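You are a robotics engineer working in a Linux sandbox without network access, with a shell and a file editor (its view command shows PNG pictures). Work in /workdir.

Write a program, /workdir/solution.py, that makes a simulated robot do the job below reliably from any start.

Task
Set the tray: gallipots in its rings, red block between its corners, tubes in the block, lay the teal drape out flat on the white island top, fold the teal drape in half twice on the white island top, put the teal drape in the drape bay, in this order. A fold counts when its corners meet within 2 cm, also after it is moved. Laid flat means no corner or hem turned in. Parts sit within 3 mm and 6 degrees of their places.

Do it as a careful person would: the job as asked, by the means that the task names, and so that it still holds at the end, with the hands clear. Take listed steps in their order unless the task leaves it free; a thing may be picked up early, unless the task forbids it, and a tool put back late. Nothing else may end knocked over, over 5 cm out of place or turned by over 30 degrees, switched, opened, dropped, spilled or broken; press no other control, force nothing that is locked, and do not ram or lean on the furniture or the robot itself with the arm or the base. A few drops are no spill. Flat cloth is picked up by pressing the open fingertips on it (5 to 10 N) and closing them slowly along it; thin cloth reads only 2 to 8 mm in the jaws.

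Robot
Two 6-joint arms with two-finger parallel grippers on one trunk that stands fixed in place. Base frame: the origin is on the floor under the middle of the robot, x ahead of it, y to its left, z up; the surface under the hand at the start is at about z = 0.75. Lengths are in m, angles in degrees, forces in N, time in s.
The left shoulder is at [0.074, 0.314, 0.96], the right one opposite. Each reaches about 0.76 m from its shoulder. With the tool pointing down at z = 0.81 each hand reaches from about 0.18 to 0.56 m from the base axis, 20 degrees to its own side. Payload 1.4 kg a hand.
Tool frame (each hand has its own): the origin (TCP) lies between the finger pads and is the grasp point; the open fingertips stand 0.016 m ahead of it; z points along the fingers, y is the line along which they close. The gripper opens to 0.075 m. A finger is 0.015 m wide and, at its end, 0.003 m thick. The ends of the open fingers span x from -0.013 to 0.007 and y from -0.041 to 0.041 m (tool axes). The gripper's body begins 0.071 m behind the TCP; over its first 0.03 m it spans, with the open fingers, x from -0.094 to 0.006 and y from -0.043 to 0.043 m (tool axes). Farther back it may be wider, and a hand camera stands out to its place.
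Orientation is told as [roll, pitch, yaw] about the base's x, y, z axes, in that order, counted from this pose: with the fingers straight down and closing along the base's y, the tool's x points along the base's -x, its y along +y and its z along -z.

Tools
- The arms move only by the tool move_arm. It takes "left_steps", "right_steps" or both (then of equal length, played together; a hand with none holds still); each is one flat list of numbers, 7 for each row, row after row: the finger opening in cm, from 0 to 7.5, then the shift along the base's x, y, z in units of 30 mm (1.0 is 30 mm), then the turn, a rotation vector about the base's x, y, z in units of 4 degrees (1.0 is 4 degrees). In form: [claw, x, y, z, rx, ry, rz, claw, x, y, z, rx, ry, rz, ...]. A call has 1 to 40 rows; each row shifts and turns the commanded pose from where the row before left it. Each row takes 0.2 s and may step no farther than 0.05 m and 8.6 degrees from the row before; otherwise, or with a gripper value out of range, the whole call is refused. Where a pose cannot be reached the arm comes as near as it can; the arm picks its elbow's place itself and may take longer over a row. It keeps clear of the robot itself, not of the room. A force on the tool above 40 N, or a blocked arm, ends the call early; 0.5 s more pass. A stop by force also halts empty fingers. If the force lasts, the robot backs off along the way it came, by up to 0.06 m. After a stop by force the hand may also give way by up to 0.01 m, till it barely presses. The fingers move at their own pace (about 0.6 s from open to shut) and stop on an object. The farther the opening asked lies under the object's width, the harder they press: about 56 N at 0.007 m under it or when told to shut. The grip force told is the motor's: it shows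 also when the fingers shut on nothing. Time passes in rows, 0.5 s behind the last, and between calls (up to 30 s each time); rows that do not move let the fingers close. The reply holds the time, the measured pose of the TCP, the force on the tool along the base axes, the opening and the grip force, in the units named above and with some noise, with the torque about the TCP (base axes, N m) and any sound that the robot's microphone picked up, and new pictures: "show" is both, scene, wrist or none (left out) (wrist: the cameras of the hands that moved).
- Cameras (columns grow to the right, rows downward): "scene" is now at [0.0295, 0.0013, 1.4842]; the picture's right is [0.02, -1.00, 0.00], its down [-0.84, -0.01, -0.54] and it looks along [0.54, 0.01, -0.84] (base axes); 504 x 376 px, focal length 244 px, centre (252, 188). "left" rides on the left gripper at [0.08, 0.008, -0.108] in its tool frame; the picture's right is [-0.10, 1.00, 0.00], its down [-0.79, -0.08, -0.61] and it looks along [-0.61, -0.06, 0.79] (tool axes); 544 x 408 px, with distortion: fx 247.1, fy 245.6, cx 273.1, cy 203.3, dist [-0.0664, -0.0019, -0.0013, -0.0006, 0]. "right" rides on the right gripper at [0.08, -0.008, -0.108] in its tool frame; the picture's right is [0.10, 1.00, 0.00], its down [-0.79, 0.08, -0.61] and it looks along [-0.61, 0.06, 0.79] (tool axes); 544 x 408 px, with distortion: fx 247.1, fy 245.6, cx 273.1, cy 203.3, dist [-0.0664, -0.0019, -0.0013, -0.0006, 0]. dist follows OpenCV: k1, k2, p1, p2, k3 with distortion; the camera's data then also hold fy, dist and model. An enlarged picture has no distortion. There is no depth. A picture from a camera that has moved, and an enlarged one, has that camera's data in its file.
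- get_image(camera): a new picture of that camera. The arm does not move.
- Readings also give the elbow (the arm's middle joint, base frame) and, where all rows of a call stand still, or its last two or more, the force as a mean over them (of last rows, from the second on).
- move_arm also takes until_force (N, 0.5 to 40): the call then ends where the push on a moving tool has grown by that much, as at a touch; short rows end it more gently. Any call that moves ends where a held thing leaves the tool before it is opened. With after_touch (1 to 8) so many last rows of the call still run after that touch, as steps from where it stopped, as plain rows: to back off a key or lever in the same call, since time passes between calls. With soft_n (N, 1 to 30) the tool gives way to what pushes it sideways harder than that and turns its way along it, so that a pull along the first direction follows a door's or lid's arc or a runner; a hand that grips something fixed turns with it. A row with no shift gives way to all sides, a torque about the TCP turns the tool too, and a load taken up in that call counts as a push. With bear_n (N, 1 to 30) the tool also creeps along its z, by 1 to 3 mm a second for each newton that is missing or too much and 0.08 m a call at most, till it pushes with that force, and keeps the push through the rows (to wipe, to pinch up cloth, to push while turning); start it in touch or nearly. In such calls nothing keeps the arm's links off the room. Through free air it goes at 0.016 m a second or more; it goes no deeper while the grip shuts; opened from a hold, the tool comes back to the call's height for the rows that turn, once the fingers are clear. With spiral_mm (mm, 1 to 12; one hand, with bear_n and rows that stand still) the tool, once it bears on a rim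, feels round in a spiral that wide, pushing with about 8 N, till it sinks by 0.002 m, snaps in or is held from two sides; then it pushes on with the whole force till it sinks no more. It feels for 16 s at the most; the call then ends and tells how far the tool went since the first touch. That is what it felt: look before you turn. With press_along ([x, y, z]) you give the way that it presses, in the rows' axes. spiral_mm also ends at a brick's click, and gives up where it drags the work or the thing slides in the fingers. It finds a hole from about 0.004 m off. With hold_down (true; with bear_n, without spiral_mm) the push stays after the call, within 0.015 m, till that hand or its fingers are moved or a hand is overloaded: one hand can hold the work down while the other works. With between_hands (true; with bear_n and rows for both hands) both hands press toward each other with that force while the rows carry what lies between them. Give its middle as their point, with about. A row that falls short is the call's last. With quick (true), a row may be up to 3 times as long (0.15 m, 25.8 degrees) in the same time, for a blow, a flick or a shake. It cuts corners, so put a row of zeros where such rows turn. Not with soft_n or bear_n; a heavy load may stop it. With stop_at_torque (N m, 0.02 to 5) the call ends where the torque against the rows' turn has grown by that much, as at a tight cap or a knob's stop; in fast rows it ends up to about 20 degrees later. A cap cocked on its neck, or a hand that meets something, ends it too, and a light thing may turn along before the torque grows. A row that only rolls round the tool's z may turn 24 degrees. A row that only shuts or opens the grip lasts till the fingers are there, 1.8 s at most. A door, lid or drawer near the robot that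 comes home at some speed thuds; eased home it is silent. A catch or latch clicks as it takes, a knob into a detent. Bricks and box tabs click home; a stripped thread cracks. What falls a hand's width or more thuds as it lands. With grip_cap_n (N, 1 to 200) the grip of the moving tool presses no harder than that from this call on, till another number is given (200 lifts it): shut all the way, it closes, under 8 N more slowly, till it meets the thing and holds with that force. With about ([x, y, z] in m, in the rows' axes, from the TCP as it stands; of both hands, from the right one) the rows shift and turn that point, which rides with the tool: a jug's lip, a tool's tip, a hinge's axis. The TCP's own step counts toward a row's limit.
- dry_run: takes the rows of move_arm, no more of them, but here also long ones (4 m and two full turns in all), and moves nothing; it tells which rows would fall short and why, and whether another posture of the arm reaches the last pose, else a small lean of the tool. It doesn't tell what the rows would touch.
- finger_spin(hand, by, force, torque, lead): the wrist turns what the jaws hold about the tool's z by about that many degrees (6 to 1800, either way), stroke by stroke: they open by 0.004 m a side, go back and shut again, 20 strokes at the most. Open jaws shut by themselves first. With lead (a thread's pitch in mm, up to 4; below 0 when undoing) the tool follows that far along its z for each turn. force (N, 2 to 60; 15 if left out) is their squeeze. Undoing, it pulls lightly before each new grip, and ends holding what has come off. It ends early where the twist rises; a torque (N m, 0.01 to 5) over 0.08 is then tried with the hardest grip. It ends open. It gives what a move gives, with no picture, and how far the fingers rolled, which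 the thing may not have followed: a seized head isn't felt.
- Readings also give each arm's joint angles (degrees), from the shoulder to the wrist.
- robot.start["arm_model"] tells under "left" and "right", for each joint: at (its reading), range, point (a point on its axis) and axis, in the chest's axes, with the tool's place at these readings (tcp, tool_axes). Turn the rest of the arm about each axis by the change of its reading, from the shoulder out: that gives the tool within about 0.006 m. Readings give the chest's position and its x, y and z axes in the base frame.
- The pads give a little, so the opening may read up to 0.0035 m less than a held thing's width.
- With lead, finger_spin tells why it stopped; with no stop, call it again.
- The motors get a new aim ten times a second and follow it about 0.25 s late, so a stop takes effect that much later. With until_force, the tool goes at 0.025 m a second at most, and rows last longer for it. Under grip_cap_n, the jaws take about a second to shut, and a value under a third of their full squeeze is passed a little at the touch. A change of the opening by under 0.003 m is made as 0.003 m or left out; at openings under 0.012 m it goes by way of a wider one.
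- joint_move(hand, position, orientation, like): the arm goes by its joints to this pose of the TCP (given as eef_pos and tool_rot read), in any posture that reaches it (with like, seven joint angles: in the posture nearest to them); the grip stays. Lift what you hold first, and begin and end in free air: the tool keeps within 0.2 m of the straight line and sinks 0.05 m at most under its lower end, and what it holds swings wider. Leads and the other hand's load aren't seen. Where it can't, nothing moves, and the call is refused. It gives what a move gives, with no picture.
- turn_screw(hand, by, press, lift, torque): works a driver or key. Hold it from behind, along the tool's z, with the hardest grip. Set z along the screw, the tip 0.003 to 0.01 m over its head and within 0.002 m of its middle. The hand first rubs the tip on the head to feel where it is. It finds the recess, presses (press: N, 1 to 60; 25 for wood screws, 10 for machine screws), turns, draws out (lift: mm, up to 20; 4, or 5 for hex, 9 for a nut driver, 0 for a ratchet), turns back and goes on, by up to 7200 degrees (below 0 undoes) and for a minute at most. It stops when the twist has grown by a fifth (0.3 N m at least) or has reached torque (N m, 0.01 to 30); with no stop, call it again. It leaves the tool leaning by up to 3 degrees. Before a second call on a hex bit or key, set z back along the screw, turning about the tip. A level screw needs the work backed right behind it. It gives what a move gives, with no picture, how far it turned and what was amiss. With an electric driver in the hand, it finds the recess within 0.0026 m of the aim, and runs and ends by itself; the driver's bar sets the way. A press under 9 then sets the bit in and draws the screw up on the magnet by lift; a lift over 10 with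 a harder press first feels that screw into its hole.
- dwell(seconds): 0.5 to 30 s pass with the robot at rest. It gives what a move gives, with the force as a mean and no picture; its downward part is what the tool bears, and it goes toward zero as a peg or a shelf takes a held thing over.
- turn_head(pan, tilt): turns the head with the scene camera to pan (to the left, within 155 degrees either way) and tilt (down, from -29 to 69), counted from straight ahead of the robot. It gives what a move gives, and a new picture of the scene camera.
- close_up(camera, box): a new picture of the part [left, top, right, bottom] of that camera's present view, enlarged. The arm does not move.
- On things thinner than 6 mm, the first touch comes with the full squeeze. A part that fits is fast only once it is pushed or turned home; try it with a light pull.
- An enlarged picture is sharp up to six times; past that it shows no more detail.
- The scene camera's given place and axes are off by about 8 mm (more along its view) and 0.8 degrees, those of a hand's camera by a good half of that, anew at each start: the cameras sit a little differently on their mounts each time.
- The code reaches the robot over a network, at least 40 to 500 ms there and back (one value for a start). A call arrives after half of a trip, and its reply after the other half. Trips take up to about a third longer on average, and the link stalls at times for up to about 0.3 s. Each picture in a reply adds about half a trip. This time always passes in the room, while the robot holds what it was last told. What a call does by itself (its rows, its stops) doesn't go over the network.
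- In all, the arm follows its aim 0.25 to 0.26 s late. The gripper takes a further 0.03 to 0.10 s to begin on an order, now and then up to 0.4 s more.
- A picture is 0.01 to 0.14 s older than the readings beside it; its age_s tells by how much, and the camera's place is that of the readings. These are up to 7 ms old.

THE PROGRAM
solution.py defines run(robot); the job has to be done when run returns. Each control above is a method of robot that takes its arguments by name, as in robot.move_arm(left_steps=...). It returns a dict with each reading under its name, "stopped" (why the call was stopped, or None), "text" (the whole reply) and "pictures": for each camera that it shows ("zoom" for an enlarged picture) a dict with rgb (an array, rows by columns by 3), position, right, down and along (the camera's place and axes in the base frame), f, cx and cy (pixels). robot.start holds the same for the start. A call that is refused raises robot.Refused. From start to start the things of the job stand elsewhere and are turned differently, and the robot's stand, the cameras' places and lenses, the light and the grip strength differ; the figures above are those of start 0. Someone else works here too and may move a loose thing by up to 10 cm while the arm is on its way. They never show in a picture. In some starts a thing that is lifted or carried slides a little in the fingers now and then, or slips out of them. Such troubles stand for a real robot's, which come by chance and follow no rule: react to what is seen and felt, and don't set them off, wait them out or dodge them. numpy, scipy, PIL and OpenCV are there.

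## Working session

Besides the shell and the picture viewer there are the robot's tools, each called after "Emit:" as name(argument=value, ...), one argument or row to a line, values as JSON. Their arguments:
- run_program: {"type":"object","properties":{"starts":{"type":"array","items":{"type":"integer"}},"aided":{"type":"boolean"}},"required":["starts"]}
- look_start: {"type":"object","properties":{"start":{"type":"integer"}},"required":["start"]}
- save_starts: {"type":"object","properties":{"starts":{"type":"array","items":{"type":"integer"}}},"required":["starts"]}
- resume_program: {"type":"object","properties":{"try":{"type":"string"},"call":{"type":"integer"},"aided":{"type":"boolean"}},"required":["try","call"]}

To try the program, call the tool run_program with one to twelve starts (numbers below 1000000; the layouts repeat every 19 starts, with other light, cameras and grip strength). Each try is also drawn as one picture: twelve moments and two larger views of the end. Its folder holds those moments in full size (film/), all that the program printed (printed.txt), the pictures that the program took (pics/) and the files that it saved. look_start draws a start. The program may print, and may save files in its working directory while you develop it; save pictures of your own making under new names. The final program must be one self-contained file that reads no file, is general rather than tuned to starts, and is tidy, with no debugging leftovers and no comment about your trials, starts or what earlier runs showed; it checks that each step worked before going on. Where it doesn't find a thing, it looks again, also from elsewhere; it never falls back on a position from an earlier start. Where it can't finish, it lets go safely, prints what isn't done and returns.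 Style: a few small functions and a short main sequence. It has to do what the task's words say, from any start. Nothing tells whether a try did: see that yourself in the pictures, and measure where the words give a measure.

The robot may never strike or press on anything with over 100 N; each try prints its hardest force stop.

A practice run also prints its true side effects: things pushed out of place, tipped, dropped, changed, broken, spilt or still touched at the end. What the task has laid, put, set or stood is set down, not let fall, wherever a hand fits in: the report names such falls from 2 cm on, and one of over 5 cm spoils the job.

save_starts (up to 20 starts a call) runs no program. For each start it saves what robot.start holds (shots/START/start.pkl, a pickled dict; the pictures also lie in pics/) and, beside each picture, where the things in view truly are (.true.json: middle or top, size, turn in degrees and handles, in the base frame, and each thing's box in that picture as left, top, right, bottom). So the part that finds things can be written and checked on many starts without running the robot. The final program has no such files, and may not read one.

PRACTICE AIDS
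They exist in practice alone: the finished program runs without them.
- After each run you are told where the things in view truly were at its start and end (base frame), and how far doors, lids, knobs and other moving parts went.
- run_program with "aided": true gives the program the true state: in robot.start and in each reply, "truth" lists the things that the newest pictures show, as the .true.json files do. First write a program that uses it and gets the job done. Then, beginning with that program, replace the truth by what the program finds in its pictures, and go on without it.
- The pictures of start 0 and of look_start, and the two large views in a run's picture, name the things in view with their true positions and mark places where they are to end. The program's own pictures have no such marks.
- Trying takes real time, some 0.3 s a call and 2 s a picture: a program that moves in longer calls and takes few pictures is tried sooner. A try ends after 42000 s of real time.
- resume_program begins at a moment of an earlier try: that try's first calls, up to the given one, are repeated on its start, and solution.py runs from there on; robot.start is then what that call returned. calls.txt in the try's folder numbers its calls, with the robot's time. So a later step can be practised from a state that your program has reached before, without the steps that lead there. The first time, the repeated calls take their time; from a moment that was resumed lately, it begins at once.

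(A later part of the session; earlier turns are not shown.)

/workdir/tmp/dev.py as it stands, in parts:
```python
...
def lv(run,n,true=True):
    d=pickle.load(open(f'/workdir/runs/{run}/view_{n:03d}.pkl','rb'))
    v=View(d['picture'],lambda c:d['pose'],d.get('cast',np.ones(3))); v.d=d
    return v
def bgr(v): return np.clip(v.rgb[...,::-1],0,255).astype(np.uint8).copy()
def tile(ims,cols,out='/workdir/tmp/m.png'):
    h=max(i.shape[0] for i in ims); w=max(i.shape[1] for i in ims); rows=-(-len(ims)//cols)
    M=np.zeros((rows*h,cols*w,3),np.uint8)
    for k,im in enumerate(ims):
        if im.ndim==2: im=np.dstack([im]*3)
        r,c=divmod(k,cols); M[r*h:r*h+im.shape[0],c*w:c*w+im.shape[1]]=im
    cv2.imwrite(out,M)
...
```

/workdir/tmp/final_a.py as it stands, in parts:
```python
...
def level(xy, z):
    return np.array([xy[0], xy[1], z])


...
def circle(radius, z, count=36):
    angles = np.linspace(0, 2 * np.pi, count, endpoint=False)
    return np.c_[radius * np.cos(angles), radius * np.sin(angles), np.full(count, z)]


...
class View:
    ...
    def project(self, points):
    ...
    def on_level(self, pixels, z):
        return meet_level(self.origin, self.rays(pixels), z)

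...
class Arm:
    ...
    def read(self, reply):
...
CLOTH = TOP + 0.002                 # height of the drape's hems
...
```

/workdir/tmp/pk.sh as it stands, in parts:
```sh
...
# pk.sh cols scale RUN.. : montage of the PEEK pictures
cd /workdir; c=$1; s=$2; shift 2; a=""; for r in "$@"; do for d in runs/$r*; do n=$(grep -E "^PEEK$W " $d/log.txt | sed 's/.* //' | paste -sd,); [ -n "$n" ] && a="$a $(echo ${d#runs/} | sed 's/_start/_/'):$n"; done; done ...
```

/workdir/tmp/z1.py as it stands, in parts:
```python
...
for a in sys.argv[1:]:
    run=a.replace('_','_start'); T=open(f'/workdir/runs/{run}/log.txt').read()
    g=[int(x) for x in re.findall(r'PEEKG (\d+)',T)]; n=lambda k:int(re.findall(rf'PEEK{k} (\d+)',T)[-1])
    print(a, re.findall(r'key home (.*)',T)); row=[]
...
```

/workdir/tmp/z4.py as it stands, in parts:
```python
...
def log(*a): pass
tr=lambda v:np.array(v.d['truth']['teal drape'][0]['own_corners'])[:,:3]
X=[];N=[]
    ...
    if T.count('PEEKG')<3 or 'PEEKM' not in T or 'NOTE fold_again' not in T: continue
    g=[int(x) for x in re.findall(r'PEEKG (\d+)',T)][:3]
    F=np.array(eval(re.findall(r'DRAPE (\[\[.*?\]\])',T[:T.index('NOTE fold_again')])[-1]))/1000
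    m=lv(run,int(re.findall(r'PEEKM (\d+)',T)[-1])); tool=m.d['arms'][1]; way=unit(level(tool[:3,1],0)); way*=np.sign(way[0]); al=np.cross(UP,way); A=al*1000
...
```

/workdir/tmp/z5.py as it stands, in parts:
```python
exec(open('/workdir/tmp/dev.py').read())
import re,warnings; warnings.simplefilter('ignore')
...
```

Emit:
run_program(
  starts=[157,164,173,187,191,193,181,168,188,160,151,179],
  aided=true,
)

```text
start 157: the program ran to its end; ended at 477 s after 245 calls; force stops 0; side effects: none; picture: runs/160_start157/film.png
truly, at the start (base frame, m): steel gallipot middle [0.297, 0.436, 0.765], turned -108.0 degrees; steel gallipot middle [0.391, 0.409, 0.765], turned -100.0 degrees; red tube block middle [0.505, 0.425, 0.764], turned -90.0 degrees; flushing tube middle [0.578, 0.427, 0.794], turned -68.0 degrees; flushing tube middle [0.619, 0.443, 0.794], turned -68.0 degrees; teal drape middle [0.461, -0.187, 0.756], its own corners [[0.399, -0.021, 0.751], [0.286, -0.355, 0.751], [0.508, -0.327, 0.751], [0.617, -0.009, 0.751]], 48% lying open; white island top top [0.525, -0.115, 0.75], turned -90.0 degrees; drape bay top [0.536, 0.23, 0.754], turned -90.0 degrees; transfer tray middle [0.478, 0.23, 0.76], turned -90.0 degrees; white tube stand middle [0.599, 0.435, 0.763], turned -68.0 degrees; island labels drawer middle [0.41, 0.165, 0.617], slid to 0.0 (shut 0.0, open 0.361)
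truly, at the end (base frame, m): steel gallipot middle [0.297, 0.436, 0.765], turned -108.0 degrees; steel gallipot middle [0.391, 0.409, 0.765], turned -100.0 degrees; red tube block middle [0.505, 0.425, 0.764], turned -90.0 degrees; flushing tube middle [0.578, 0.427, 0.794], turned -68.0 degrees; flushing tube middle [0.619, 0.443, 0.794], turned -68.0 degrees; teal drape middle [0.532, 0.237, 0.761], its own corners [[0.621, 0.138, 0.757], [0.616, 0.137, 0.758], [0.61, 0.136, 0.761], [0.612, 0.136, 0.755]], 25% lying open; white island top top [0.525, -0.115, 0.75], turned -90.0 degrees; drape bay top [0.536, 0.23, 0.754], turned -90.0 degrees; yellow carry incubator lid middle [0.379, -0.855, 0.913], turned to -0.0 degrees (shut 0.0, open 95.0); yellow carry incubator middle [0.39, -0.855, 0.838], turned 90.0 degrees; island denuding drawer middle [0.41, -0.445, 0.617], slid to 0.0 (shut 0.0, open 0.361)
truly, parts that move: island labels drawer slides from 0 (shut) to 361 (open) mm: 0 at the start, 0 to 0 on the way, 0 at the end; yellow carry incubator lid turns from 0 (shut) to 95 (open) degrees: -0 at the start, -0 to -0 on the way, -0 at the end; island denuding drawer slides from 0 (shut) to 361 (open) mm: 0 at the start, 0 to 0 on the way, 0 at the end; island tissue drawer slides from 0 (shut) to 361 (open) mm: 0 at the start, 0 to 0 on the way, 0 at the end; island fourth cable flap turns from 0 (shut) to 95 (open) degrees: -0 at the start, -0 to -0 on the way, -0 at the end; island blocks drawer slides from 0 (shut) to 361 (open) mm: 0 at the start, 0 to 0 on the way, 0 at the end; island third cable flap turns from 0 (shut) to 95 (open) degrees: -0 at the start, -0 to -0 on the way, -0 at the end

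start 164: the program ran to its end; ended at 489 s after 271 calls; force stops 0; side effects: none; picture: runs/160_start164/film.png
truly, at the start (base frame, m): steel gallipot middle [0.283, 0.428, 0.765], turned 62.0 degrees; steel gallipot middle [0.395, 0.436, 0.765], turned -93.0 degrees; red tube block middle [0.462, 0.448, 0.764], turned -90.0 degrees; flushing tube middle [0.583, 0.406, 0.794], turned -89.0 degrees; flushing tube middle [0.627, 0.407, 0.794], turned -89.0 degrees; teal drape middle [0.436, -0.18, 0.756], its own corners [[0.328, -0.041, 0.751], [0.319, -0.394, 0.751], [0.522, -0.301, 0.751], [0.532, 0.036, 0.751]], 48% lying open; white island top top [0.475, -0.115, 0.75], turned -90.0 degrees; drape bay top [0.486, 0.23, 0.754], turned -90.0 degrees; transfer tray middle [0.428, 0.23, 0.76], turned -90.0 degrees; island labels drawer middle [0.36, 0.165, 0.617], slid to 0.0 (shut 0.0, open 0.361)
truly, at the end (base frame, m): steel gallipot middle [0.283, 0.428, 0.765], turned 62.0 degrees; steel gallipot middle [0.395, 0.436, 0.765], turned -93.0 degrees; red tube block middle [0.462, 0.448, 0.764], turned -90.0 degrees; flushing tube middle [0.583, 0.406, 0.794], turned -89.0 degrees; flushing tube middle [0.627, 0.407, 0.794], turned -89.0 degrees; teal drape middle [0.477, 0.238, 0.76], its own corners [[0.548, 0.132, 0.757], [0.559, 0.132, 0.758], [0.551, 0.128, 0.76], [0.55, 0.132, 0.755]], 25% lying open; white island top top [0.475, -0.115, 0.75], turned -90.0 degrees; drape bay top [0.486, 0.23, 0.754], turned -90.0 degrees; yellow carry incubator lid middle [0.329, -0.855, 0.913], turned to -0.0 degrees (shut 0.0, open 95.0); yellow carry incubator middle [0.34, -0.855, 0.838], turned 90.0 degrees; island denuding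 drawer middle [0.36, -0.445, 0.617], slid to 0.0 (shut 0.0, open 0.361); transfer tray middle [0.428, 0.23, 0.76], turned -90.0 degrees; yellow carry incubator power switch middle [0.472, -0.793, 0.807], turned to -11.0 degrees (shut -11.0, open 11.0); yellow carry incubator latch middle [0.447, -0.855, 0.933], turned to 0.0 degrees (shut 0.0, open 90.0)
truly, parts that move: island labels drawer slides from 0 (shut) to 361 (open) mm: 0 at the start, 0 to 0 on the way, 0 at the end; island denuding drawer slides from 0 (shut) to 361 (open) mm: 0 at the start, 0 to 0 on the way, 0 at the end; yellow carry incubator lid turns from 0 (shut) to 95 (open) degrees: -0 at the start, -0 to -0 on the way, -0 at the end; yellow carry incubator latch turns from 0 (shut) to 90 (open) degrees: 0 at the start, 0 to 0 on the way, 0 at the end; island tissue drawer slides from 0 (shut) to 361 (open) mm: 0 at the start, 0 to 0 on the way, 0 at the end; island blocks drawer slides from 0 (shut) to 361 (open) mm: 0 at the start, 0 to 0 on the way, 0 at the end; island fourth cable flap turns from 0 (shut) to 95 (open) degrees: -0 at the start, -0 to -0 on the way, -0 at the end; island third cable flap turns from 0 (shut) to 95 (open) degrees: -0 at the start, -0 to -0 on the way, -0 at the end

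start 173: the program ran to its end; ended at 496 s after 262 calls; force stops 0; side effects: none; picture: runs/160_start173/film.png
truly, at the start (base frame, m): steel gallipot middle [0.286, 0.352, 0.765], turned -104.0 degrees; steel gallipot middle [0.37, 0.327, 0.765], turned -84.0 degrees; red tube block middle [0.484, 0.326, 0.764], turned -111.0 degrees; flushing tube middle [0.573, 0.314, 0.794], turned -62.0 degrees; flushing tube middle [0.612, 0.335, 0.794], turned -62.0 degrees; teal drape middle [0.353, -0.274, 0.756], its own corners [[0.236, -0.142, 0.751], [0.249, -0.494, 0.751], [0.446, -0.39, 0.751], [0.435, -0.053, 0.751]], 48% lying open; white island top top [0.475, -0.215, 0.75], turned -90.0 degrees; drape bay top [0.486, 0.13, 0.754], turned -90.0 degrees; transfer tray middle [0.428, 0.13, 0.76], turned -90.0 degrees; island labels drawer middle [0.36, 0.065, 0.617], slid to 0.0 (shut 0.0, open 0.361)
truly, at the end (base frame, m): steel gallipot middle [0.286, 0.352, 0.765], turned -104.0 degrees; steel gallipot middle [0.37, 0.327, 0.765], turned -84.0 degrees; red tube block middle [0.484, 0.326, 0.764], turned -111.0 degrees; flushing tube middle [0.573, 0.314, 0.794], turned -62.0 degrees; flushing tube middle [0.612, 0.335, 0.794], turned -62.0 degrees; teal drape middle [0.485, 0.135, 0.761], its own corners [[0.574, 0.034, 0.757], [0.569, 0.031, 0.757], [0.558, 0.033, 0.761], [0.572, 0.04, 0.755]], 24% lying open; white island top top [0.475, -0.215, 0.75], turned -90.0 degrees; drape bay top [0.486, 0.13, 0.754], turned -90.0 degrees; island denuding drawer middle [0.36, -0.545, 0.617], slid to 0.0 (shut 0.0, open 0.361)
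truly, parts that move: island labels drawer slides from 0 (shut) to 361 (open) mm: 0 at the start, 0 to 0 on the way, 0 at the end; island denuding drawer slides from 0 (shut) to 361 (open) mm: 0 at the start, 0 to 0 on the way, 0 at the end; yellow carry incubator lid turns from 0 (shut) to 95 (open) degrees: -0 at the start, -0 to -0 on the way, -0 at the end; island tissue drawer slides from 0 (shut) to 361 (open) mm: 0 at the start, 0 to 0 on the way, 0 at the end; island blocks drawer slides from 0 (shut) to 361 (open) mm: 0 at the start, 0 to 0 on the way, 0 at the end; island fourth cable flap turns from 0 (shut) to 95 (open) degrees: -0 at the start, -0 to -0 on the way, -0 at the end; island third cable flap turns from 0 (shut) to 95 (open) degrees: -0 at the start, -0 to -0 on the way, -0 at the end

start 187: the program ran to its end; ended at 495 s after 292 calls; force stops 0; side effects: none; picture: runs/160_start187/film.png
truly, at the start (base frame, m): steel gallipot middle [0.262, 0.363, 0.765], turned -61.0 degrees; steel gallipot middle [0.371, 0.385, 0.765], turned -90.0 degrees; red tube block middle [0.444, 0.384, 0.764], turned -98.0 degrees; flushing tube middle [0.533, 0.353, 0.794], turned -83.0 degrees; flushing tube middle [0.577, 0.358, 0.794], turned -83.0 degrees; teal drape middle [0.407, -0.274, 0.756], its own corners [[0.333, -0.114, 0.751], [0.246, -0.456, 0.751], [0.464, -0.411, 0.751], [0.549, -0.084, 0.751]], 48% lying open; drape bay top [0.486, 0.18, 0.754], turned -90.0 degrees; transfer tray middle [0.428, 0.18, 0.76], turned -90.0 degrees; island labels drawer middle [0.36, 0.115, 0.617], slid to 0.0 (shut 0.0, open 0.361); white tube stand middle [0.555, 0.356, 0.763], turned -83.0 degrees
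truly, at the end (base frame, m): steel gallipot middle [0.262, 0.363, 0.765], turned -61.0 degrees; steel gallipot middle [0.371, 0.385, 0.765], turned -90.0 degrees; red tube block middle [0.444, 0.384, 0.764], turned -98.0 degrees; flushing tube middle [0.533, 0.353, 0.794], turned -83.0 degrees; flushing tube middle [0.577, 0.358, 0.794], turned -83.0 degrees; teal drape middle [0.471, 0.176, 0.762], its own corners [[0.552, 0.082, 0.756], [0.543, 0.054, 0.762], [0.528, 0.054, 0.77], [0.545, 0.083, 0.755]], 25% lying open; white island top top [0.475, -0.165, 0.75], turned -90.0 degrees; drape bay top [0.486, 0.18, 0.754], turned -90.0 degrees; island denuding drawer middle [0.36, -0.495, 0.617], slid to 0.0 (shut 0.0, open 0.361); yellow carry incubator lid middle [0.329, -0.905, 0.913], turned to -0.0 degrees (shut 0.0, open 95.0); yellow carry incubator middle [0.34, -0.905, 0.838], turned 90.0 degrees; yellow carry incubator power switch middle [0.472, -0.843, 0.807], turned to -11.0 degrees (shut -11.0, open 11.0)
truly, parts that move: island labels drawer slides from 0 (shut) to 361 (open) mm: 0 at the start, 0 to 0 on the way, 0 at the end; island denuding drawer slides from 0 (shut) to 361 (open) mm: 0 at the start, 0 to 0 on the way, 0 at the end; yellow carry incubator lid turns from 0 (shut) to 95 (open) degrees: -0 at the start, -0 to -0 on the way, -0 at the end; island tissue drawer slides from 0 (shut) to 361 (open) mm: 0 at the start, 0 to 0 on the way, 0 at the end; island blocks drawer slides from 0 (shut) to 361 (open) mm: 0 at the start, 0 to 0 on the way, 0 at the end; island fourth cable flap turns from 0 (shut) to 95 (open) degrees: -0 at the start, -0 to -0 on the way, -0 at the end; island third cable flap turns from 0 (shut) to 95 (open)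 degrees: -0 at the start, -0 to -0 on the way, -0 at the end; yellow carry incubator power switch turns from -11 (shut) to 11 (open) degrees: -11 at the start, -11 to -11 on the way, -11 at the end

start 191: the program ran to its end; ended at 439 s after 233 calls; force stops 0; side effects: none; picture: runs/160_start191/film.png
truly, at the start (base frame, m): steel gallipot middle [0.282, 0.377, 0.765], turned 84.0 degrees; steel gallipot middle [0.344, 0.351, 0.765], turned -84.0 degrees; red tube block middle [0.429, 0.376, 0.764], turned -93.0 degrees; flushing tube middle [0.496, 0.386, 0.794], turned -88.0 degrees; flushing tube middle [0.54, 0.387, 0.794], turned -88.0 degrees; teal drape middle [0.413, -0.225, 0.756], its own corners [[0.325, -0.072, 0.751], [0.269, -0.42, 0.751], [0.482, -0.356, 0.751], [0.538, -0.023, 0.752]], 47% lying open; white island top top [0.475, -0.165, 0.75], turned -90.0 degrees; drape bay top [0.486, 0.18, 0.754], turned -90.0 degrees; white tube stand middle [0.518, 0.387, 0.763], turned -88.0 degrees; transfer tray middle [0.428, 0.18, 0.76], turned -90.0 degrees; island labels drawer middle [0.36, 0.115, 0.617], slid to 0.0 (shut 0.0, open 0.361)
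truly, at the end (base frame, m): steel gallipot middle [0.282, 0.377, 0.765], turned 84.0 degrees; steel gallipot middle [0.344, 0.351, 0.765], turned -84.0 degrees; red tube block middle [0.429, 0.376, 0.764], turned -93.0 degrees; flushing tube middle [0.496, 0.386, 0.794], turned -88.0 degrees; flushing tube middle [0.54, 0.387, 0.794], turned -88.0 degrees; teal drape middle [0.481, 0.18, 0.76], its own corners [[0.547, 0.077, 0.757], [0.562, 0.059, 0.755], [0.552, 0.071, 0.76], [0.543, 0.079, 0.755]], 26% lying open; white island top top [0.475, -0.165, 0.75], turned -90.0 degrees; drape bay top [0.486, 0.18, 0.754], turned -90.0 degrees; island denuding drawer middle [0.36, -0.495, 0.617], slid to 0.0 (shut 0.0, open 0.361); yellow carry incubator lid middle [0.329, -0.905, 0.913], turned to -0.0 degrees (shut 0.0, open 95.0); white tube stand middle [0.518, 0.387, 0.763], turned -88.0 degrees; yellow carry incubator middle [0.34, -0.905, 0.838], turned 90.0 degrees; yellow carry incubator power switch middle [0.472, -0.843, 0.807], turned to -11.0 degrees (shut -11.0, open 11.0)
truly, parts that move: island labels drawer slides from 0 (shut) to 361 (open) mm: 0 at the start, 0 to 0 on the way, 0 at the end; island denuding drawer slides from 0 (shut) to 361 (open) mm: 0 at the start, 0 to 0 on the way, 0 at the end; yellow carry incubator lid turns from 0 (shut) to 95 (open) degrees: -0 at the start, -0 to -0 on the way, -0 at the end; island tissue drawer slides from 0 (shut) to 361 (open) mm: 0 at the start, 0 to 0 on the way, 0 at the end; island blocks drawer slides from 0 (shut) to 361 (open) mm: 0 at the start, 0 to 0 on the way, 0 at the end; island fourth cable flap turns from 0 (shut) to 95 (open) degrees: -0 at the start, -0 to -0 on the way, -0 at the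 end; island third cable flap turns from 0 (shut) to 95 (open) degrees: -0 at the start, -0 to -0 on the way, -0 at the end; yellow carry incubator power switch turns from -11 (shut) to 11 (open) degrees: -11 at the start, -11 to -11 on the way, -11 at the end

start 193: the program ran to its end; ended at 410 s after 240 calls; force stops 0; side effects: none; picture: runs/160_start193/film.png
truly, at the start (base frame, m): steel gallipot middle [0.314, 0.423, 0.765], turned 122.0 degrees; steel gallipot middle [0.399, 0.449, 0.765], turned -63.0 degrees; red tube block middle [0.531, 0.421, 0.764], turned -99.0 degrees; flushing tube middle [0.629, 0.447, 0.794], turned -86.0 degrees; flushing tube middle [0.673, 0.45, 0.794], turned -86.0 degrees; teal drape middle [0.429, -0.178, 0.756], its own corners [[0.363, -0.015, 0.751], [0.259, -0.352, 0.751], [0.479, -0.318, 0.751], [0.58, 0.004, 0.751]], 47% lying open; white island top top [0.525, -0.115, 0.75], turned -90.0 degrees; drape bay top [0.536, 0.23, 0.754], turned -90.0 degrees; transfer tray middle [0.478, 0.23, 0.76], turned -90.0 degrees; island labels drawer middle [0.41, 0.165, 0.617], slid to 0.0 (shut 0.0, open 0.361)
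truly, at the end (base frame, m): steel gallipot middle [0.314, 0.423, 0.765], turned 122.0 degrees; steel gallipot middle [0.399, 0.449, 0.765], turned -63.0 degrees; red tube block middle [0.531, 0.421, 0.764], turned -99.0 degrees; flushing tube middle [0.629, 0.447, 0.794], turned -86.0 degrees; flushing tube middle [0.673, 0.45, 0.794], turned -86.0 degrees; teal drape middle [0.523, 0.252, 0.762], its own corners [[0.611, 0.148, 0.759], [0.614, 0.17, 0.758], [0.61, 0.172, 0.76], [0.607, 0.14, 0.756]], 25% lying open; white island top top [0.525, -0.115, 0.75], turned -90.0 degrees; drape bay top [0.536, 0.23, 0.754], turned -90.0 degrees; yellow carry incubator lid middle [0.379, -0.855, 0.913], turned to -0.0 degrees (shut 0.0, open 95.0); yellow carry incubator middle [0.39, -0.855, 0.838], turned 90.0 degrees; island denuding drawer middle [0.41, -0.445, 0.617], slid to 0.0 (shut 0.0, open 0.361); yellow carry incubator latch middle [0.497, -0.855, 0.933], turned to 0.0 degrees (shut 0.0, open 90.0); yellow carry incubator power switch middle [0.522, -0.793, 0.807], turned to -11.0 degrees (shut -11.0, open 11.0); transfer tray middle [0.478, 0.23, 0.76], turned -90.0 degrees
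truly, parts that move: island labels drawer slides from 0 (shut) to 361 (open) mm: 0 at the start, 0 to 0 on the way, 0 at the end; island denuding drawer slides from 0 (shut) to 361 (open) mm: 0 at the start, 0 to 0 on the way, 0 at the end; yellow carry incubator lid turns from 0 (shut) to 95 (open) degrees: -0 at the start, -0 to -0 on the way, -0 at the end; island tissue drawer slides from 0 (shut) to 361 (open) mm: 0 at the start, 0 to 0 on the way, 0 at the end; island blocks drawer slides from 0 (shut) to 361 (open) mm: 0 at the start, 0 to 0 on the way, 0 at the end; yellow carry incubator latch turns from 0 (shut) to 90 (open) degrees: 0 at the start, 0 to 0 on the way, 0 at the end; yellow carry incubator power switch turns from -11 (shut) to 11 (open) degrees: -11 at the start, -11 to -11 on the way, -11 at the end; island fourth cable flap turns from 0 (shut) to 95 (open) degrees: -0 at the start, -0 to -0 on the way, -0 at the end

start 181: the program ran to its end; ended at 480 s after 240 calls; force stops 0; side effects: none; picture: runs/160_start181/film.png
truly, at the start (base frame, m): steel gallipot middle [0.323, 0.312, 0.765], turned 144.0 degrees; steel gallipot middle [0.421, 0.3, 0.765], turned -82.0 degrees; red tube block middle [0.497, 0.337, 0.764], turned -100.0 degrees; flushing tube middle [0.571, 0.342, 0.794], turned -99.0 degrees; flushing tube middle [0.615, 0.335, 0.794], turned -99.0 degrees; teal drape middle [0.485, -0.261, 0.756], its own corners [[0.338, -0.164, 0.751], [0.444, -0.501, 0.751], [0.605, -0.347, 0.751], [0.507, -0.026, 0.751]], 47% lying open; white island top top [0.525, -0.215, 0.75], turned -90.0 degrees; drape bay top [0.536, 0.13, 0.754], turned -90.0 degrees; transfer tray middle [0.478, 0.13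, 0.76], turned -90.0 degrees; island labels drawer middle [0.41, 0.065, 0.617], slid to 0.0 (shut 0.0, open 0.361); white tube stand middle [0.593, 0.339, 0.763], turned -99.0 degrees
truly, at the end (base frame, m): steel gallipot middle [0.323, 0.312, 0.765], turned 144.0 degrees; steel gallipot middle [0.421, 0.3, 0.765], turned -82.0 degrees; red tube block middle [0.497, 0.337, 0.764], turned -100.0 degrees; flushing tube middle [0.571, 0.342, 0.794], turned -99.0 degrees; flushing tube middle [0.615, 0.335, 0.794], turned -99.0 degrees; teal drape middle [0.536, 0.141, 0.76], its own corners [[0.628, 0.046, 0.756], [0.629, 0.041, 0.758], [0.62, 0.043, 0.761], [0.621, 0.047, 0.755]], 25% lying open; white island top top [0.525, -0.215, 0.75], turned -90.0 degrees; drape bay top [0.536, 0.13, 0.754], turned -90.0 degrees; island denuding drawer middle [0.41, -0.545, 0.617], slid to 0.0 (shut 0.0, open 0.361)
truly, parts that move: island labels drawer slides from 0 (shut) to 361 (open) mm: 0 at the start, 0 to 0 on the way, 0 at the end; island denuding drawer slides from 0 (shut) to 361 (open) mm: 0 at the start, 0 to 0 on the way, 0 at the end; island tissue drawer slides from 0 (shut) to 361 (open) mm: 0 at the start, 0 to 0 on the way, 0 at the end; island blocks drawer slides from 0 (shut) to 361 (open) mm: 0 at the start, 0 to 0 on the way, 0 at the end; island third cable flap turns from 0 (shut) to 95 (open) degrees: -0 at the start, -0 to -0 on the way, -0 at the end; island fourth cable flap turns from 0 (shut) to 95 (open) degrees: -0 at the start, -0 to -0 on the way, -0 at the end

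start 168: the program ran to its end; ended at 543 s after 262 calls; force stops 0; side effects: none; picture: runs/160_start168/film.png
truly, at the start (base frame, m): steel gallipot middle [0.262, 0.363, 0.765], turned -61.0 degrees; steel gallipot middle [0.371, 0.385, 0.765], turned -90.0 degrees; red tube block middle [0.444, 0.384, 0.764], turned -98.0 degrees; flushing tube middle [0.533, 0.353, 0.794], turned -83.0 degrees; flushing tube middle [0.577, 0.358, 0.794], turned -83.0 degrees; teal drape middle [0.407, -0.274, 0.756], its own corners [[0.333, -0.114, 0.751], [0.246, -0.456, 0.751], [0.464, -0.411, 0.751], [0.549, -0.084, 0.751]], 48% lying open; white island top top [0.475, -0.165, 0.75], turned -90.0 degrees; drape bay top [0.486, 0.18, 0.754], turned -90.0 degrees; transfer tray middle [0.428, 0.18, 0.76], turned -90.0 degrees; white tube stand middle [0.555, 0.356, 0.763], turned -83.0 degrees; island labels drawer middle [0.36, 0.115, 0.617], slid to 0.0 (shut 0.0, open 0.361)
truly, at the end (base frame, m): steel gallipot middle [0.262, 0.363, 0.765], turned -61.0 degrees; steel gallipot middle [0.371, 0.385, 0.765], turned -90.0 degrees; red tube block middle [0.444, 0.384, 0.764], turned -98.0 degrees; flushing tube middle [0.533, 0.353, 0.794], turned -83.0 degrees; flushing tube middle [0.577, 0.358, 0.794], turned -83.0 degrees; teal drape middle [0.478, 0.185, 0.76], its own corners [[0.559, 0.085, 0.757], [0.554, 0.072, 0.755], [0.542, 0.072, 0.758], [0.551, 0.083, 0.755]], 25% lying open; white island top top [0.475, -0.165, 0.75], turned -90.0 degrees; drape bay top [0.486, 0.18, 0.754], turned -90.0 degrees; island denuding drawer middle [0.36, -0.495, 0.617], slid to 0.0 (shut 0.0, open 0.361); yellow carry incubator lid middle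 [0.329, -0.905, 0.913], turned to -0.0 degrees (shut 0.0, open 95.0); yellow carry incubator middle [0.34, -0.905, 0.838], turned 90.0 degrees; yellow carry incubator power switch middle [0.472, -0.843, 0.807], turned to -11.0 degrees (shut -11.0, open 11.0)
truly, parts that move: island labels drawer slides from 0 (shut) to 361 (open) mm: 0 at the start, 0 to 0 on the way, 0 at the end; island denuding drawer slides from 0 (shut) to 361 (open) mm: 0 at the start, 0 to 0 on the way, 0 at the end; yellow carry incubator lid turns from 0 (shut) to 95 (open) degrees: -0 at the start, -0 to -0 on the way, -0 at the end; island tissue drawer slides from 0 (shut) to 361 (open) mm: 0 at the start, 0 to 0 on the way, 0 at the end; island blocks drawer slides from 0 (shut) to 361 (open) mm: 0 at the start, 0 to 0 on the way, 0 at the end; island fourth cable flap turns from 0 (shut) to 95 (open) degrees: -0 at the start, -0 to -0 on the way, -0 at the end; island third cable flap turns from 0 (shut) to 95 (open) degrees: -0 at the start, -0 to -0 on the way, -0 at the end; yellow carry incubator latch turns from 0 (shut) to 90 (open) degrees: 0 at the start, 0 to 0 on the way, 0 at the end

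start 188: the program ran to its end; ended at 388 s after 230 calls; force stops 0; side effects: none; picture: runs/160_start188/film.png
truly, at the start (base frame, m): steel gallipot middle [0.27, 0.384, 0.765], turned -102.0 degrees; steel gallipot middle [0.338, 0.396, 0.765], turned 77.0 degrees; red tube block middle [0.433, 0.363, 0.764], turned -89.0 degrees; flushing tube middle [0.504, 0.361, 0.794], turned -74.0 degrees; flushing tube middle [0.546, 0.373, 0.794], turned -74.0 degrees; teal drape middle [0.376, -0.252, 0.756], its own corners [[0.3, -0.092, 0.751], [0.216, -0.435, 0.751], [0.434, -0.387, 0.751], [0.516, -0.061, 0.751]], 48% lying open; white island top top [0.475, -0.165, 0.75], turned -90.0 degrees; drape bay top [0.486, 0.18, 0.754], turned -90.0 degrees; transfer tray middle [0.428, 0.18, 0.76], turned -90.0 degrees; island labels drawer middle [0.36, 0.115, 0.617], slid to 0.0 (shut 0.0, open 0.361); white tube stand middle [0.525, 0.367, 0.763], turned -74.0 degrees
truly, at the end (base frame, m): steel gallipot middle [0.27, 0.384, 0.765], turned -102.0 degrees; steel gallipot middle [0.338, 0.396, 0.765], turned 77.0 degrees; red tube block middle [0.433, 0.363, 0.764], turned -89.0 degrees; flushing tube middle [0.504, 0.361, 0.794], turned -74.0 degrees; flushing tube middle [0.546, 0.373, 0.794], turned -74.0 degrees; teal drape middle [0.484, 0.181, 0.76], its own corners [[0.568, 0.078, 0.757], [0.57, 0.079, 0.758], [0.56, 0.074, 0.76], [0.563, 0.08, 0.755]], 25% lying open; white island top top [0.475, -0.165, 0.75], turned -90.0 degrees; drape bay top [0.486, 0.18, 0.754], turned -90.0 degrees; island denuding drawer middle [0.36, -0.495, 0.617], slid to 0.0 (shut 0.0, open 0.361); yellow carry incubator lid middle [0.329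, -0.905, 0.913], turned to -0.0 degrees (shut 0.0, open 95.0); white tube stand middle [0.525, 0.367, 0.763], turned -74.0 degrees; yellow carry incubator middle [0.34, -0.905, 0.838], turned 90.0 degrees
truly, parts that move: island labels drawer slides from 0 (shut) to 361 (open) mm: 0 at the start, 0 to 0 on the way, 0 at the end; island denuding drawer slides from 0 (shut) to 361 (open) mm: 0 at the start, 0 to 0 on the way, 0 at the end; yellow carry incubator lid turns from 0 (shut) to 95 (open) degrees: -0 at the start, -0 to -0 on the way, -0 at the end; island tissue drawer slides from 0 (shut) to 361 (open) mm: 0 at the start, 0 to 0 on the way, 0 at the end; island blocks drawer slides from 0 (shut) to 361 (open) mm: 0 at the start, 0 to 0 on the way, 0 at the end; island fourth cable flap turns from 0 (shut) to 95 (open) degrees: -0 at the start, -0 to -0 on the way, -0 at the end; island third cable flap turns from 0 (shut) to 95 (open) degrees: -0 at the start, -0 to -0 on the way, -0 at the end

start 160: the program ran to its end; ended at 445 s after 245 calls; force stops 0; side effects: none; picture: runs/160_start160/film.png
truly, at the start (base frame, m): steel gallipot middle [0.248, 0.361, 0.765], turned -91.0 degrees; steel gallipot middle [0.371, 0.371, 0.765], turned -70.0 degrees; red tube block middle [0.494, 0.393, 0.764], turned -120.0 degrees; flushing tube middle [0.58, 0.377, 0.794], turned -67.0 degrees; flushing tube middle [0.621, 0.395, 0.794], turned -67.0 degrees; teal drape middle [0.418, -0.247, 0.756], its own corners [[0.322, -0.099, 0.751], [0.283, -0.45, 0.751], [0.492, -0.375, 0.751], [0.533, -0.041, 0.751]], 48% lying open; white island top top [0.475, -0.165, 0.75], turned -90.0 degrees; drape bay top [0.486, 0.18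, 0.754], turned -90.0 degrees; transfer tray middle [0.428, 0.18, 0.76], turned -90.0 degrees; island labels drawer middle [0.36, 0.115, 0.617], slid to 0.0 (shut 0.0, open 0.361); white tube stand middle [0.6, 0.386, 0.763], turned -67.0 degrees
truly, at the end (base frame, m): steel gallipot middle [0.248, 0.361, 0.765], turned -91.0 degrees; steel gallipot middle [0.371, 0.371, 0.765], turned -70.0 degrees; red tube block middle [0.494, 0.393, 0.764], turned -120.0 degrees; flushing tube middle [0.58, 0.377, 0.794], turned -67.0 degrees; flushing tube middle [0.621, 0.395, 0.794], turned -67.0 degrees; teal drape middle [0.48, 0.179, 0.76], its own corners [[0.568, 0.08, 0.757], [0.561, 0.067, 0.755], [0.557, 0.078, 0.762], [0.559, 0.082, 0.755]], 26% lying open; white island top top [0.475, -0.165, 0.75], turned -90.0 degrees; drape bay top [0.486, 0.18, 0.754], turned -90.0 degrees; island denuding drawer middle [0.36, -0.495, 0.617], slid to 0.0 (shut 0.0, open 0.361); yellow carry incubator lid middle [0.329, -0.905, 0.913], turned to -0.0 degrees (shut 0.0, open 95.0); yellow carry incubator middle [0.34, -0.905, 0.838], turned 90.0 degrees
truly, parts that move: island labels drawer slides from 0 (shut) to 361 (open) mm: 0 at the start, 0 to 0 on the way, 0 at the end; island denuding drawer slides from 0 (shut) to 361 (open) mm: 0 at the start, 0 to 0 on the way, 0 at the end; yellow carry incubator lid turns from 0 (shut) to 95 (open) degrees: -0 at the start, -0 to -0 on the way, -0 at the end; island tissue drawer slides from 0 (shut) to 361 (open) mm: 0 at the start, 0 to 0 on the way, 0 at the end; island blocks drawer slides from 0 (shut) to 361 (open) mm: 0 at the start, 0 to 0 on the way, 0 at the end; island fourth cable flap turns from 0 (shut) to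 95 (open) degrees: -0 at the start, -0 to -0 on the way, -0 at the end; island third cable flap turns from 0 (shut) to 95 (open) degrees: -0 at the start, -0 to -0 on the way, -0 at the end

start 151: the program ran to its end; ended at 398 s after 242 calls; force stops 0; side effects: none; picture: runs/160_start151/film.png
truly, at the start (base frame, m): steel gallipot middle [0.264, 0.394, 0.765], turned 2.0 degrees; steel gallipot middle [0.339, 0.383, 0.765], turned -96.0 degrees; red tube block middle [0.463, 0.364, 0.764], turned -113.0 degrees; flushing tube middle [0.559, 0.379, 0.794], turned -73.0 degrees; flushing tube middle [0.601, 0.392, 0.794], turned -73.0 degrees; teal drape middle [0.411, -0.253, 0.756], its own corners [[0.267, -0.152, 0.751], [0.363, -0.491, 0.751], [0.529, -0.342, 0.751], [0.439, -0.018, 0.751]], 48% lying open; white island top top [0.475, -0.165, 0.75], turned -90.0 degrees; drape bay top [0.486, 0.18, 0.754], turned -90.0 degrees; transfer tray middle [0.428, 0.18, 0.76], turned -90.0 degrees; island labels drawer middle [0.36, 0.115, 0.617], slid to 0.0 (shut 0.0, open 0.361)
truly, at the end (base frame, m): steel gallipot middle [0.264, 0.394, 0.765], turned 2.0 degrees; steel gallipot middle [0.339, 0.383, 0.765], turned -96.0 degrees; red tube block middle [0.463, 0.364, 0.764], turned -113.0 degrees; flushing tube middle [0.559, 0.379, 0.794], turned -73.0 degrees; flushing tube middle [0.601, 0.392, 0.794], turned -73.0 degrees; teal drape middle [0.489, 0.188, 0.76], its own corners [[0.574, 0.08, 0.758], [0.577, 0.095, 0.758], [0.565, 0.095, 0.761], [0.566, 0.079, 0.755]], 26% lying open; white island top top [0.475, -0.165, 0.75], turned -90.0 degrees; drape bay top [0.486, 0.18, 0.754], turned -90.0 degrees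; island denuding drawer middle [0.36, -0.495, 0.617], slid to 0.0 (shut 0.0, open 0.361); yellow carry incubator lid middle [0.329, -0.905, 0.913], turned to -0.0 degrees (shut 0.0, open 95.0); yellow carry incubator middle [0.34, -0.905, 0.838], turned 90.0 degrees
truly, parts that move: island labels drawer slides from 0 (shut) to 361 (open) mm: 0 at the start, 0 to 0 on the way, 0 at the end; island denuding drawer slides from 0 (shut) to 361 (open) mm: 0 at the start, 0 to 0 on the way, 0 at the end; yellow carry incubator lid turns from 0 (shut) to 95 (open) degrees: -0 at the start, -0 to -0 on the way, -0 at the end; island tissue drawer slides from 0 (shut) to 361 (open) mm: 0 at the start, 0 to 0 on the way, 0 at the end; island blocks drawer slides from 0 (shut) to 361 (open) mm: 0 at the start, 0 to 0 on the way, 0 at the end; island fourth cable flap turns from 0 (shut) to 95 (open) degrees: -0 at the start, -0 to -0 on the way, -0 at the end; island third cable flap turns from 0 (shut) to 95 (open) degrees: -0 at the start, -0 to -0 on the way, -0 at the end

start 179: the program ran to its end; ended at 441 s after 244 calls; force stops 0; side effects: none; picture: runs/160_start179/film.png
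truly, at the start (base frame, m): steel gallipot middle [0.248, 0.361, 0.765], turned -91.0 degrees; steel gallipot middle [0.371, 0.371, 0.765], turned -70.0 degrees; red tube block middle [0.494, 0.393, 0.764], turned -120.0 degrees; flushing tube middle [0.58, 0.377, 0.794], turned -67.0 degrees; flushing tube middle [0.621, 0.395, 0.794], turned -67.0 degrees; teal drape middle [0.418, -0.247, 0.756], its own corners [[0.322, -0.099, 0.751], [0.283, -0.45, 0.751], [0.492, -0.375, 0.751], [0.533, -0.041, 0.751]], 48% lying open; white island top top [0.475, -0.165, 0.75], turned -90.0 degrees; drape bay top [0.486, 0.18, 0.754], turned -90.0 degrees; transfer tray middle [0.428, 0.18, 0.76], turned -90.0 degrees; island labels drawer middle [0.36, 0.115, 0.617], slid to 0.0 (shut 0.0, open 0.361); white tube stand middle [0.6, 0.386, 0.763], turned -67.0 degrees
truly, at the end (base frame, m): steel gallipot middle [0.248, 0.361, 0.765], turned -91.0 degrees; steel gallipot middle [0.371, 0.371, 0.765], turned -70.0 degrees; red tube block middle [0.494, 0.393, 0.764], turned -120.0 degrees; flushing tube middle [0.58, 0.377, 0.794], turned -67.0 degrees; flushing tube middle [0.621, 0.395, 0.794], turned -67.0 degrees; teal drape middle [0.481, 0.182, 0.76], its own corners [[0.562, 0.076, 0.757], [0.563, 0.076, 0.758], [0.555, 0.079, 0.76], [0.56, 0.081, 0.755]], 25% lying open; white island top top [0.475, -0.165, 0.75], turned -90.0 degrees; drape bay top [0.486, 0.18, 0.754], turned -90.0 degrees; island denuding drawer middle [0.36, -0.495, 0.617], slid to 0.0 (shut 0.0, open 0.361); yellow carry incubator lid middle [0.329, -0.905, 0.913], turned to -0.0 degrees (shut 0.0, open 95.0); yellow carry incubator middle [0.34, -0.905, 0.838], turned 90.0 degrees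; yellow carry incubator power switch middle [0.472, -0.843, 0.807], turned to -11.0 degrees (shut -11.0, open 11.0)
truly, parts that move: island labels drawer slides from 0 (shut) to 361 (open) mm: 0 at the start, 0 to 0 on the way, 0 at the end; island denuding drawer slides from 0 (shut) to 361 (open) mm: 0 at the start, 0 to 0 on the way, 0 at the end; yellow carry incubator lid turns from 0 (shut) to 95 (open) degrees: -0 at the start, -0 to -0 on the way, -0 at the end; island tissue drawer slides from 0 (shut) to 361 (open) mm: 0 at the start, 0 to 0 on the way, 0 at the end; island blocks drawer slides from 0 (shut) to 361 (open) mm: 0 at the start, 0 to 0 on the way, 0 at the end; island fourth cable flap turns from 0 (shut) to 95 (open) degrees: -0 at the start, -0 to -0 on the way, -0 at the end; island third cable flap turns from 0 (shut) to 95 (open) degrees: -0 at the start, -0 to -0 on the way, -0 at the end; yellow carry incubator power switch turns from -11 (shut) to 11 (open) degrees: -11 at the start, -11 to -11 on the way, -11 at the end
```

```bash
cd /workdir && for s in 187 191 193 168 151 160 157 164 173 181 188 179; do echo == $s; grep -E "NOTE (mark|key home|key reach|key missed|key RETRY|key b |fold_again)" runs/160_start$s/log.txt | sed 's/NOTE //; s/key //' | cut -c1-100 | tr '\n' ';'; echo; done; python3 tmp/z4.py 160
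```

```text
== 187
reach [48, 193, 101];mark [467, -313] overhang 21 bias [-1, -14];home -8 bias [-1, -14] off [0, 1, 0];mark [439, -343] overhang 22 bias [-8, -25];home -1 bias [-8, -25] off [1, 0, 1];fold_again [[5, -5, 1], [-2, -33, 0], [-6, -33, 2]] max 33;b [[7, -1, 1], [-2, -29, 7], [-17, -29, 15]] max 39;
== 191
reach [44, 187, 98];mark [452, -298] overhang 28 bias [-1, -15];home -6 bias [-1, -15] off [2, 0, 0];fold_again [[3, -6, 2], [10, -15, 4], [10, -9, 21]] max 24;b [[4, -2, 2], [19, -20, 0], [9, -8, 5]] max 27;
== 193
reach [36, 200, 126];mark [481, -264] overhang 25 bias [1, -20];mark [475, -244] overhang 25 bias [-1, 21];home 4 bias [-1, 21] off [-4, -2, 6];fold_again [[6, 7, 6], [0, 27, 2], [-1, 31, 5]] max 31;b [[4, 8, 3], [7, 30, 2], [3, 32, 4]] max 32;
== 168
missed;reach [39, 191, 107];mark [431, -282] overhang 21 bias [-1, -12];home -1 bias [-1, -12] off [-2, 1, 1];fold_again [[6, -1, 2], [0, -15, 0], [-2, -15, 4]] max 16;b [[8, 2, 2], [3, -11, 0], [-9, -11, 3]] max 21;
== 151
reach [36, 188, 119];mark [482, -247] overhang 22 bias [0, -1];mark [481, -253] overhang 22 bias [0, 10];home -4 bias [0, 10] off [-9, 1, 15];fold_again [[6, 0, 8], [3, 12, 5], [3, 15, 6]] max 16;b [[8, 1, 3], [11, 16, 3], [-1, 16, 6]] max 19;
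== 160
reach [40, 205, 120];mark [463, -313] overhang 27 bias [0, 0];mark [464, -313] overhang 27 bias [0, 0];home 9 bias [0, 0] off [-4, 2, 2];mark [469, -313] overhang 17 bias [6, -12];mark [468, -313] overhang 17 bias [6, -12];home 1 bias [6, -12] off [1, 1, 2];fold_again [[8, -6, 2], [3, -20, 0], [2, -10, 6]] max 20;b [[9, -2, 2], [2, -15, 0], [-2, -4, 7]] max 15;
== 157
reach [36, 193, 116];mark [481, -263] overhang 28 bias [0, 10];mark [482, -263] overhang 28 bias [0, 12];home 7 bias [0, 12] off [-3, 1, 5];mark [474, -268] overhang 25 bias [5, -6];mark [474, -268] overhang 25 bias [5, 0];home -2 bias [5, 0] off [-3, 1, 5];fold_again [[9, 0, 2], [3, 0, 3], [1, -1, 5]] max 9;b [[9, 2, 2], [4, 1, 3], [-2, 0, 6]] max 11;
== 164
reach [36, 194, 120];mark [458, -279] overhang 15 bias [0, -10];mark [459, -279] overhang 15 bias [0, -9];home 9 bias [0, -9] off [-3, 0, 5];mark [464, -280] overhang 11 bias [6, -15];mark [464, -280] overhang 11 bias [6, -17];home 8 bias [6, -17] off [-1, 0, 4];mark [474, -281] overhang 12 bias [11, -16];home -6 bias [11, -16] off [-1, 0, 3];fold_again [[-3, -4, 1], [9, -4, 2], [5, -8, 4]] max 12;b [[-2, 0, 2], [9, 0, 3], [1, -4, 5]] max 11;
== 173
reach [36, 188, 129];mark [468, -310] overhang 17 bias [-1, -13];mark [469, -308] overhang 17 bias [-1, -11];home 1 bias [-1, -11] off [2, 0, 3];fold_again [[2, -8, 2], [-2, -12, 2], [-7, -10, 5]] max 13;b [[2, -6, 2], [-3, -9, 2], [-14, -7, 6]] max 16;
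== 181
reach [36, 187, 128];mark [456, -318] overhang 17 bias [0, -1];mark [456, -318] overhang 17 bias [0, 1];home -4 bias [0, 1] off [1, -2, -1];fold_again [[5, -6, 2], [5, -13, 3], [3, -7, 5]] max 14;b [[7, -1, 1], [8, -6, 3], [-1, -4, 6]] max 10;
== 188
reach [36, 189, 121];mark [468, -293] overhang 23 bias [0, -3];mark [468, -293] overhang 23 bias [0, -2];home -1 bias [0, -2] off [-2, 0, -2];fold_again [[5, -4, 2], [5, 0, 3], [-1, -6, 5]] max 8;b [[5, -2, 2], [7, -1, 3], [-3, -6, 5]] max 11;
== 179
reach [36, 188, 116];mark [458, -290] overhang 20 bias [0, -3];mark [458, -290] overhang 20 bias [0, -1];home 0 bias [0, -1] off [7, 0, 3];fold_again [[1, -8, 1], [2, -10, 3], [-1, -6, 5]] max 10;b [[2, -5, 2], [3, -5, 3], [-5, -2, 5]] max 8;
         true1   rel  fin1 wrist  lean    E0    D0   mv0    r0    E1    D1   mv1    r1    E2    D2   mv2    r2
160_151     12     2    14    -8    42   -21    10    -1   -10   -20    20    -1   -20   -23    14    -1   -14
160_157      5     2     7    19    42   -28    -0    -5    -6   -29    -1    -5    -6   -27    -1    -5    -6
160_160      0    -1    -0    25    42   -27     0    -0     2   -27    -0    -0     3   -27     0    -0     2
160_164     -4    -0    -4    -1    42   -15     6    -2     4   -15     5    -2     4   -12     5    -2     4
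160_168    -19     3   -16    27    36   -21   -72    -5    58   -20   -31    -5    17   -23   -30    -5    16
160_173    -10     1    -8    13    30   -17    -2     2    10   -17    -2     2    10   -23    -1     1     8
160_179    -11     6    -5    21    42   -20    -1     6     5   -20    -1     6     5   -18    -1     6     5
160_181     -7    -2    -8    42    36   -17   nan     2   nan   -19    -6     2     6   -20    -6     2     6
160_187    -22     4   -18    32    36   -21    -9    -4    -3   -22   -10    -5    -3   -21   -19    -4     6
160_188     -2     2     0    18    36   -23     5    -0    -1   -23     4    -0    -1   -22     4    -0    -1
160_191    -10     2    -8    27    24   -28   -48    -5    25   -28    -8    -5   -16   -30     4    -4   -26
160_193     16     6    23    11    29   -25     5     2    -5   -24     5     2    -6   -26    26     3   -25
mean      -4.1   2.2  -1.8  18.9  36.4 -21.9  -9.7  -1.0   7.1 -22.1  -1.9  -1.1  -0.6 -22.7  -0.3  -0.9  -2.0
std       11.0   2.3  11.3  13.3   5.9   4.3  24.8   3.4  18.6   4.2  11.4   3.4   9.9   4.5  13.6   3.4  12.7
```

```bash
cd /workdir && cat > tmp/z7.py <<'EOF'
exec(open('/workdir/tmp/dev.py').read())
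import re,warnings; warnings.simplefilter('ignore')
def log(*a): pass
tr=lambda v:np.array(v.d['truth']['teal drape'][0]['own_corners'])[:,:3]
ims=[]
for a in sys.argv[1:]:
    run=a.replace('_','_start'); T=open(f'/workdir/runs/{run}/log.txt').read()
    g=[(int(x),m) for x,m in re.findall(r'PEEKG (\d+)\n(?:NOTE mark (\[.*?\]))?',T)][:3]+[(int(re.findall(rf'PEEK{k} (\d+)',T)[-1]),'') for k in 'MZ']
    c0=level(tr(lv(run,g[0][0]))[3],CLOTH)
    for k,m in g:
        v=lv(run,k); c=tr(v); S=1400
        gr=np.stack(np.meshgrid(np.linspace(.04,-.18,308),np.linspace(.13,-.09,308),indexing='ij'),-1); P=gr@np.eye(3)[:2]+c0
        q=v.project(P.reshape(-1,3)).reshape(308,308,2).astype(np.float32); im=cv2.remap(bgr(v),q[...,0],q[...,1],cv2.INTER_LINEAR)
        px=lambda p:(int((.13-(p-c0)[1])*S),int((.04-(p-c0)[0])*S))
        for p,col in zip(v.on_level(v.project(c),CLOTH),[(0,0,255),(0,255,255),(255,0,255),(255,0,0)]): cv2.circle(im,px(p),3,col)
        if m: cv2.drawMarker(im,px(np.r_[eval(m),0]/1000),(0,128,255),0,12)
        cv2.putText(im,f"{a}#{k}",(3,300),0,0.4,(0,0,255)); ims.append(im)
tile(ims,5)
EOF
python3 tmp/z7.py 160_187 160_191 160_193 160_168 160_151
```

```text
(no output)
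```

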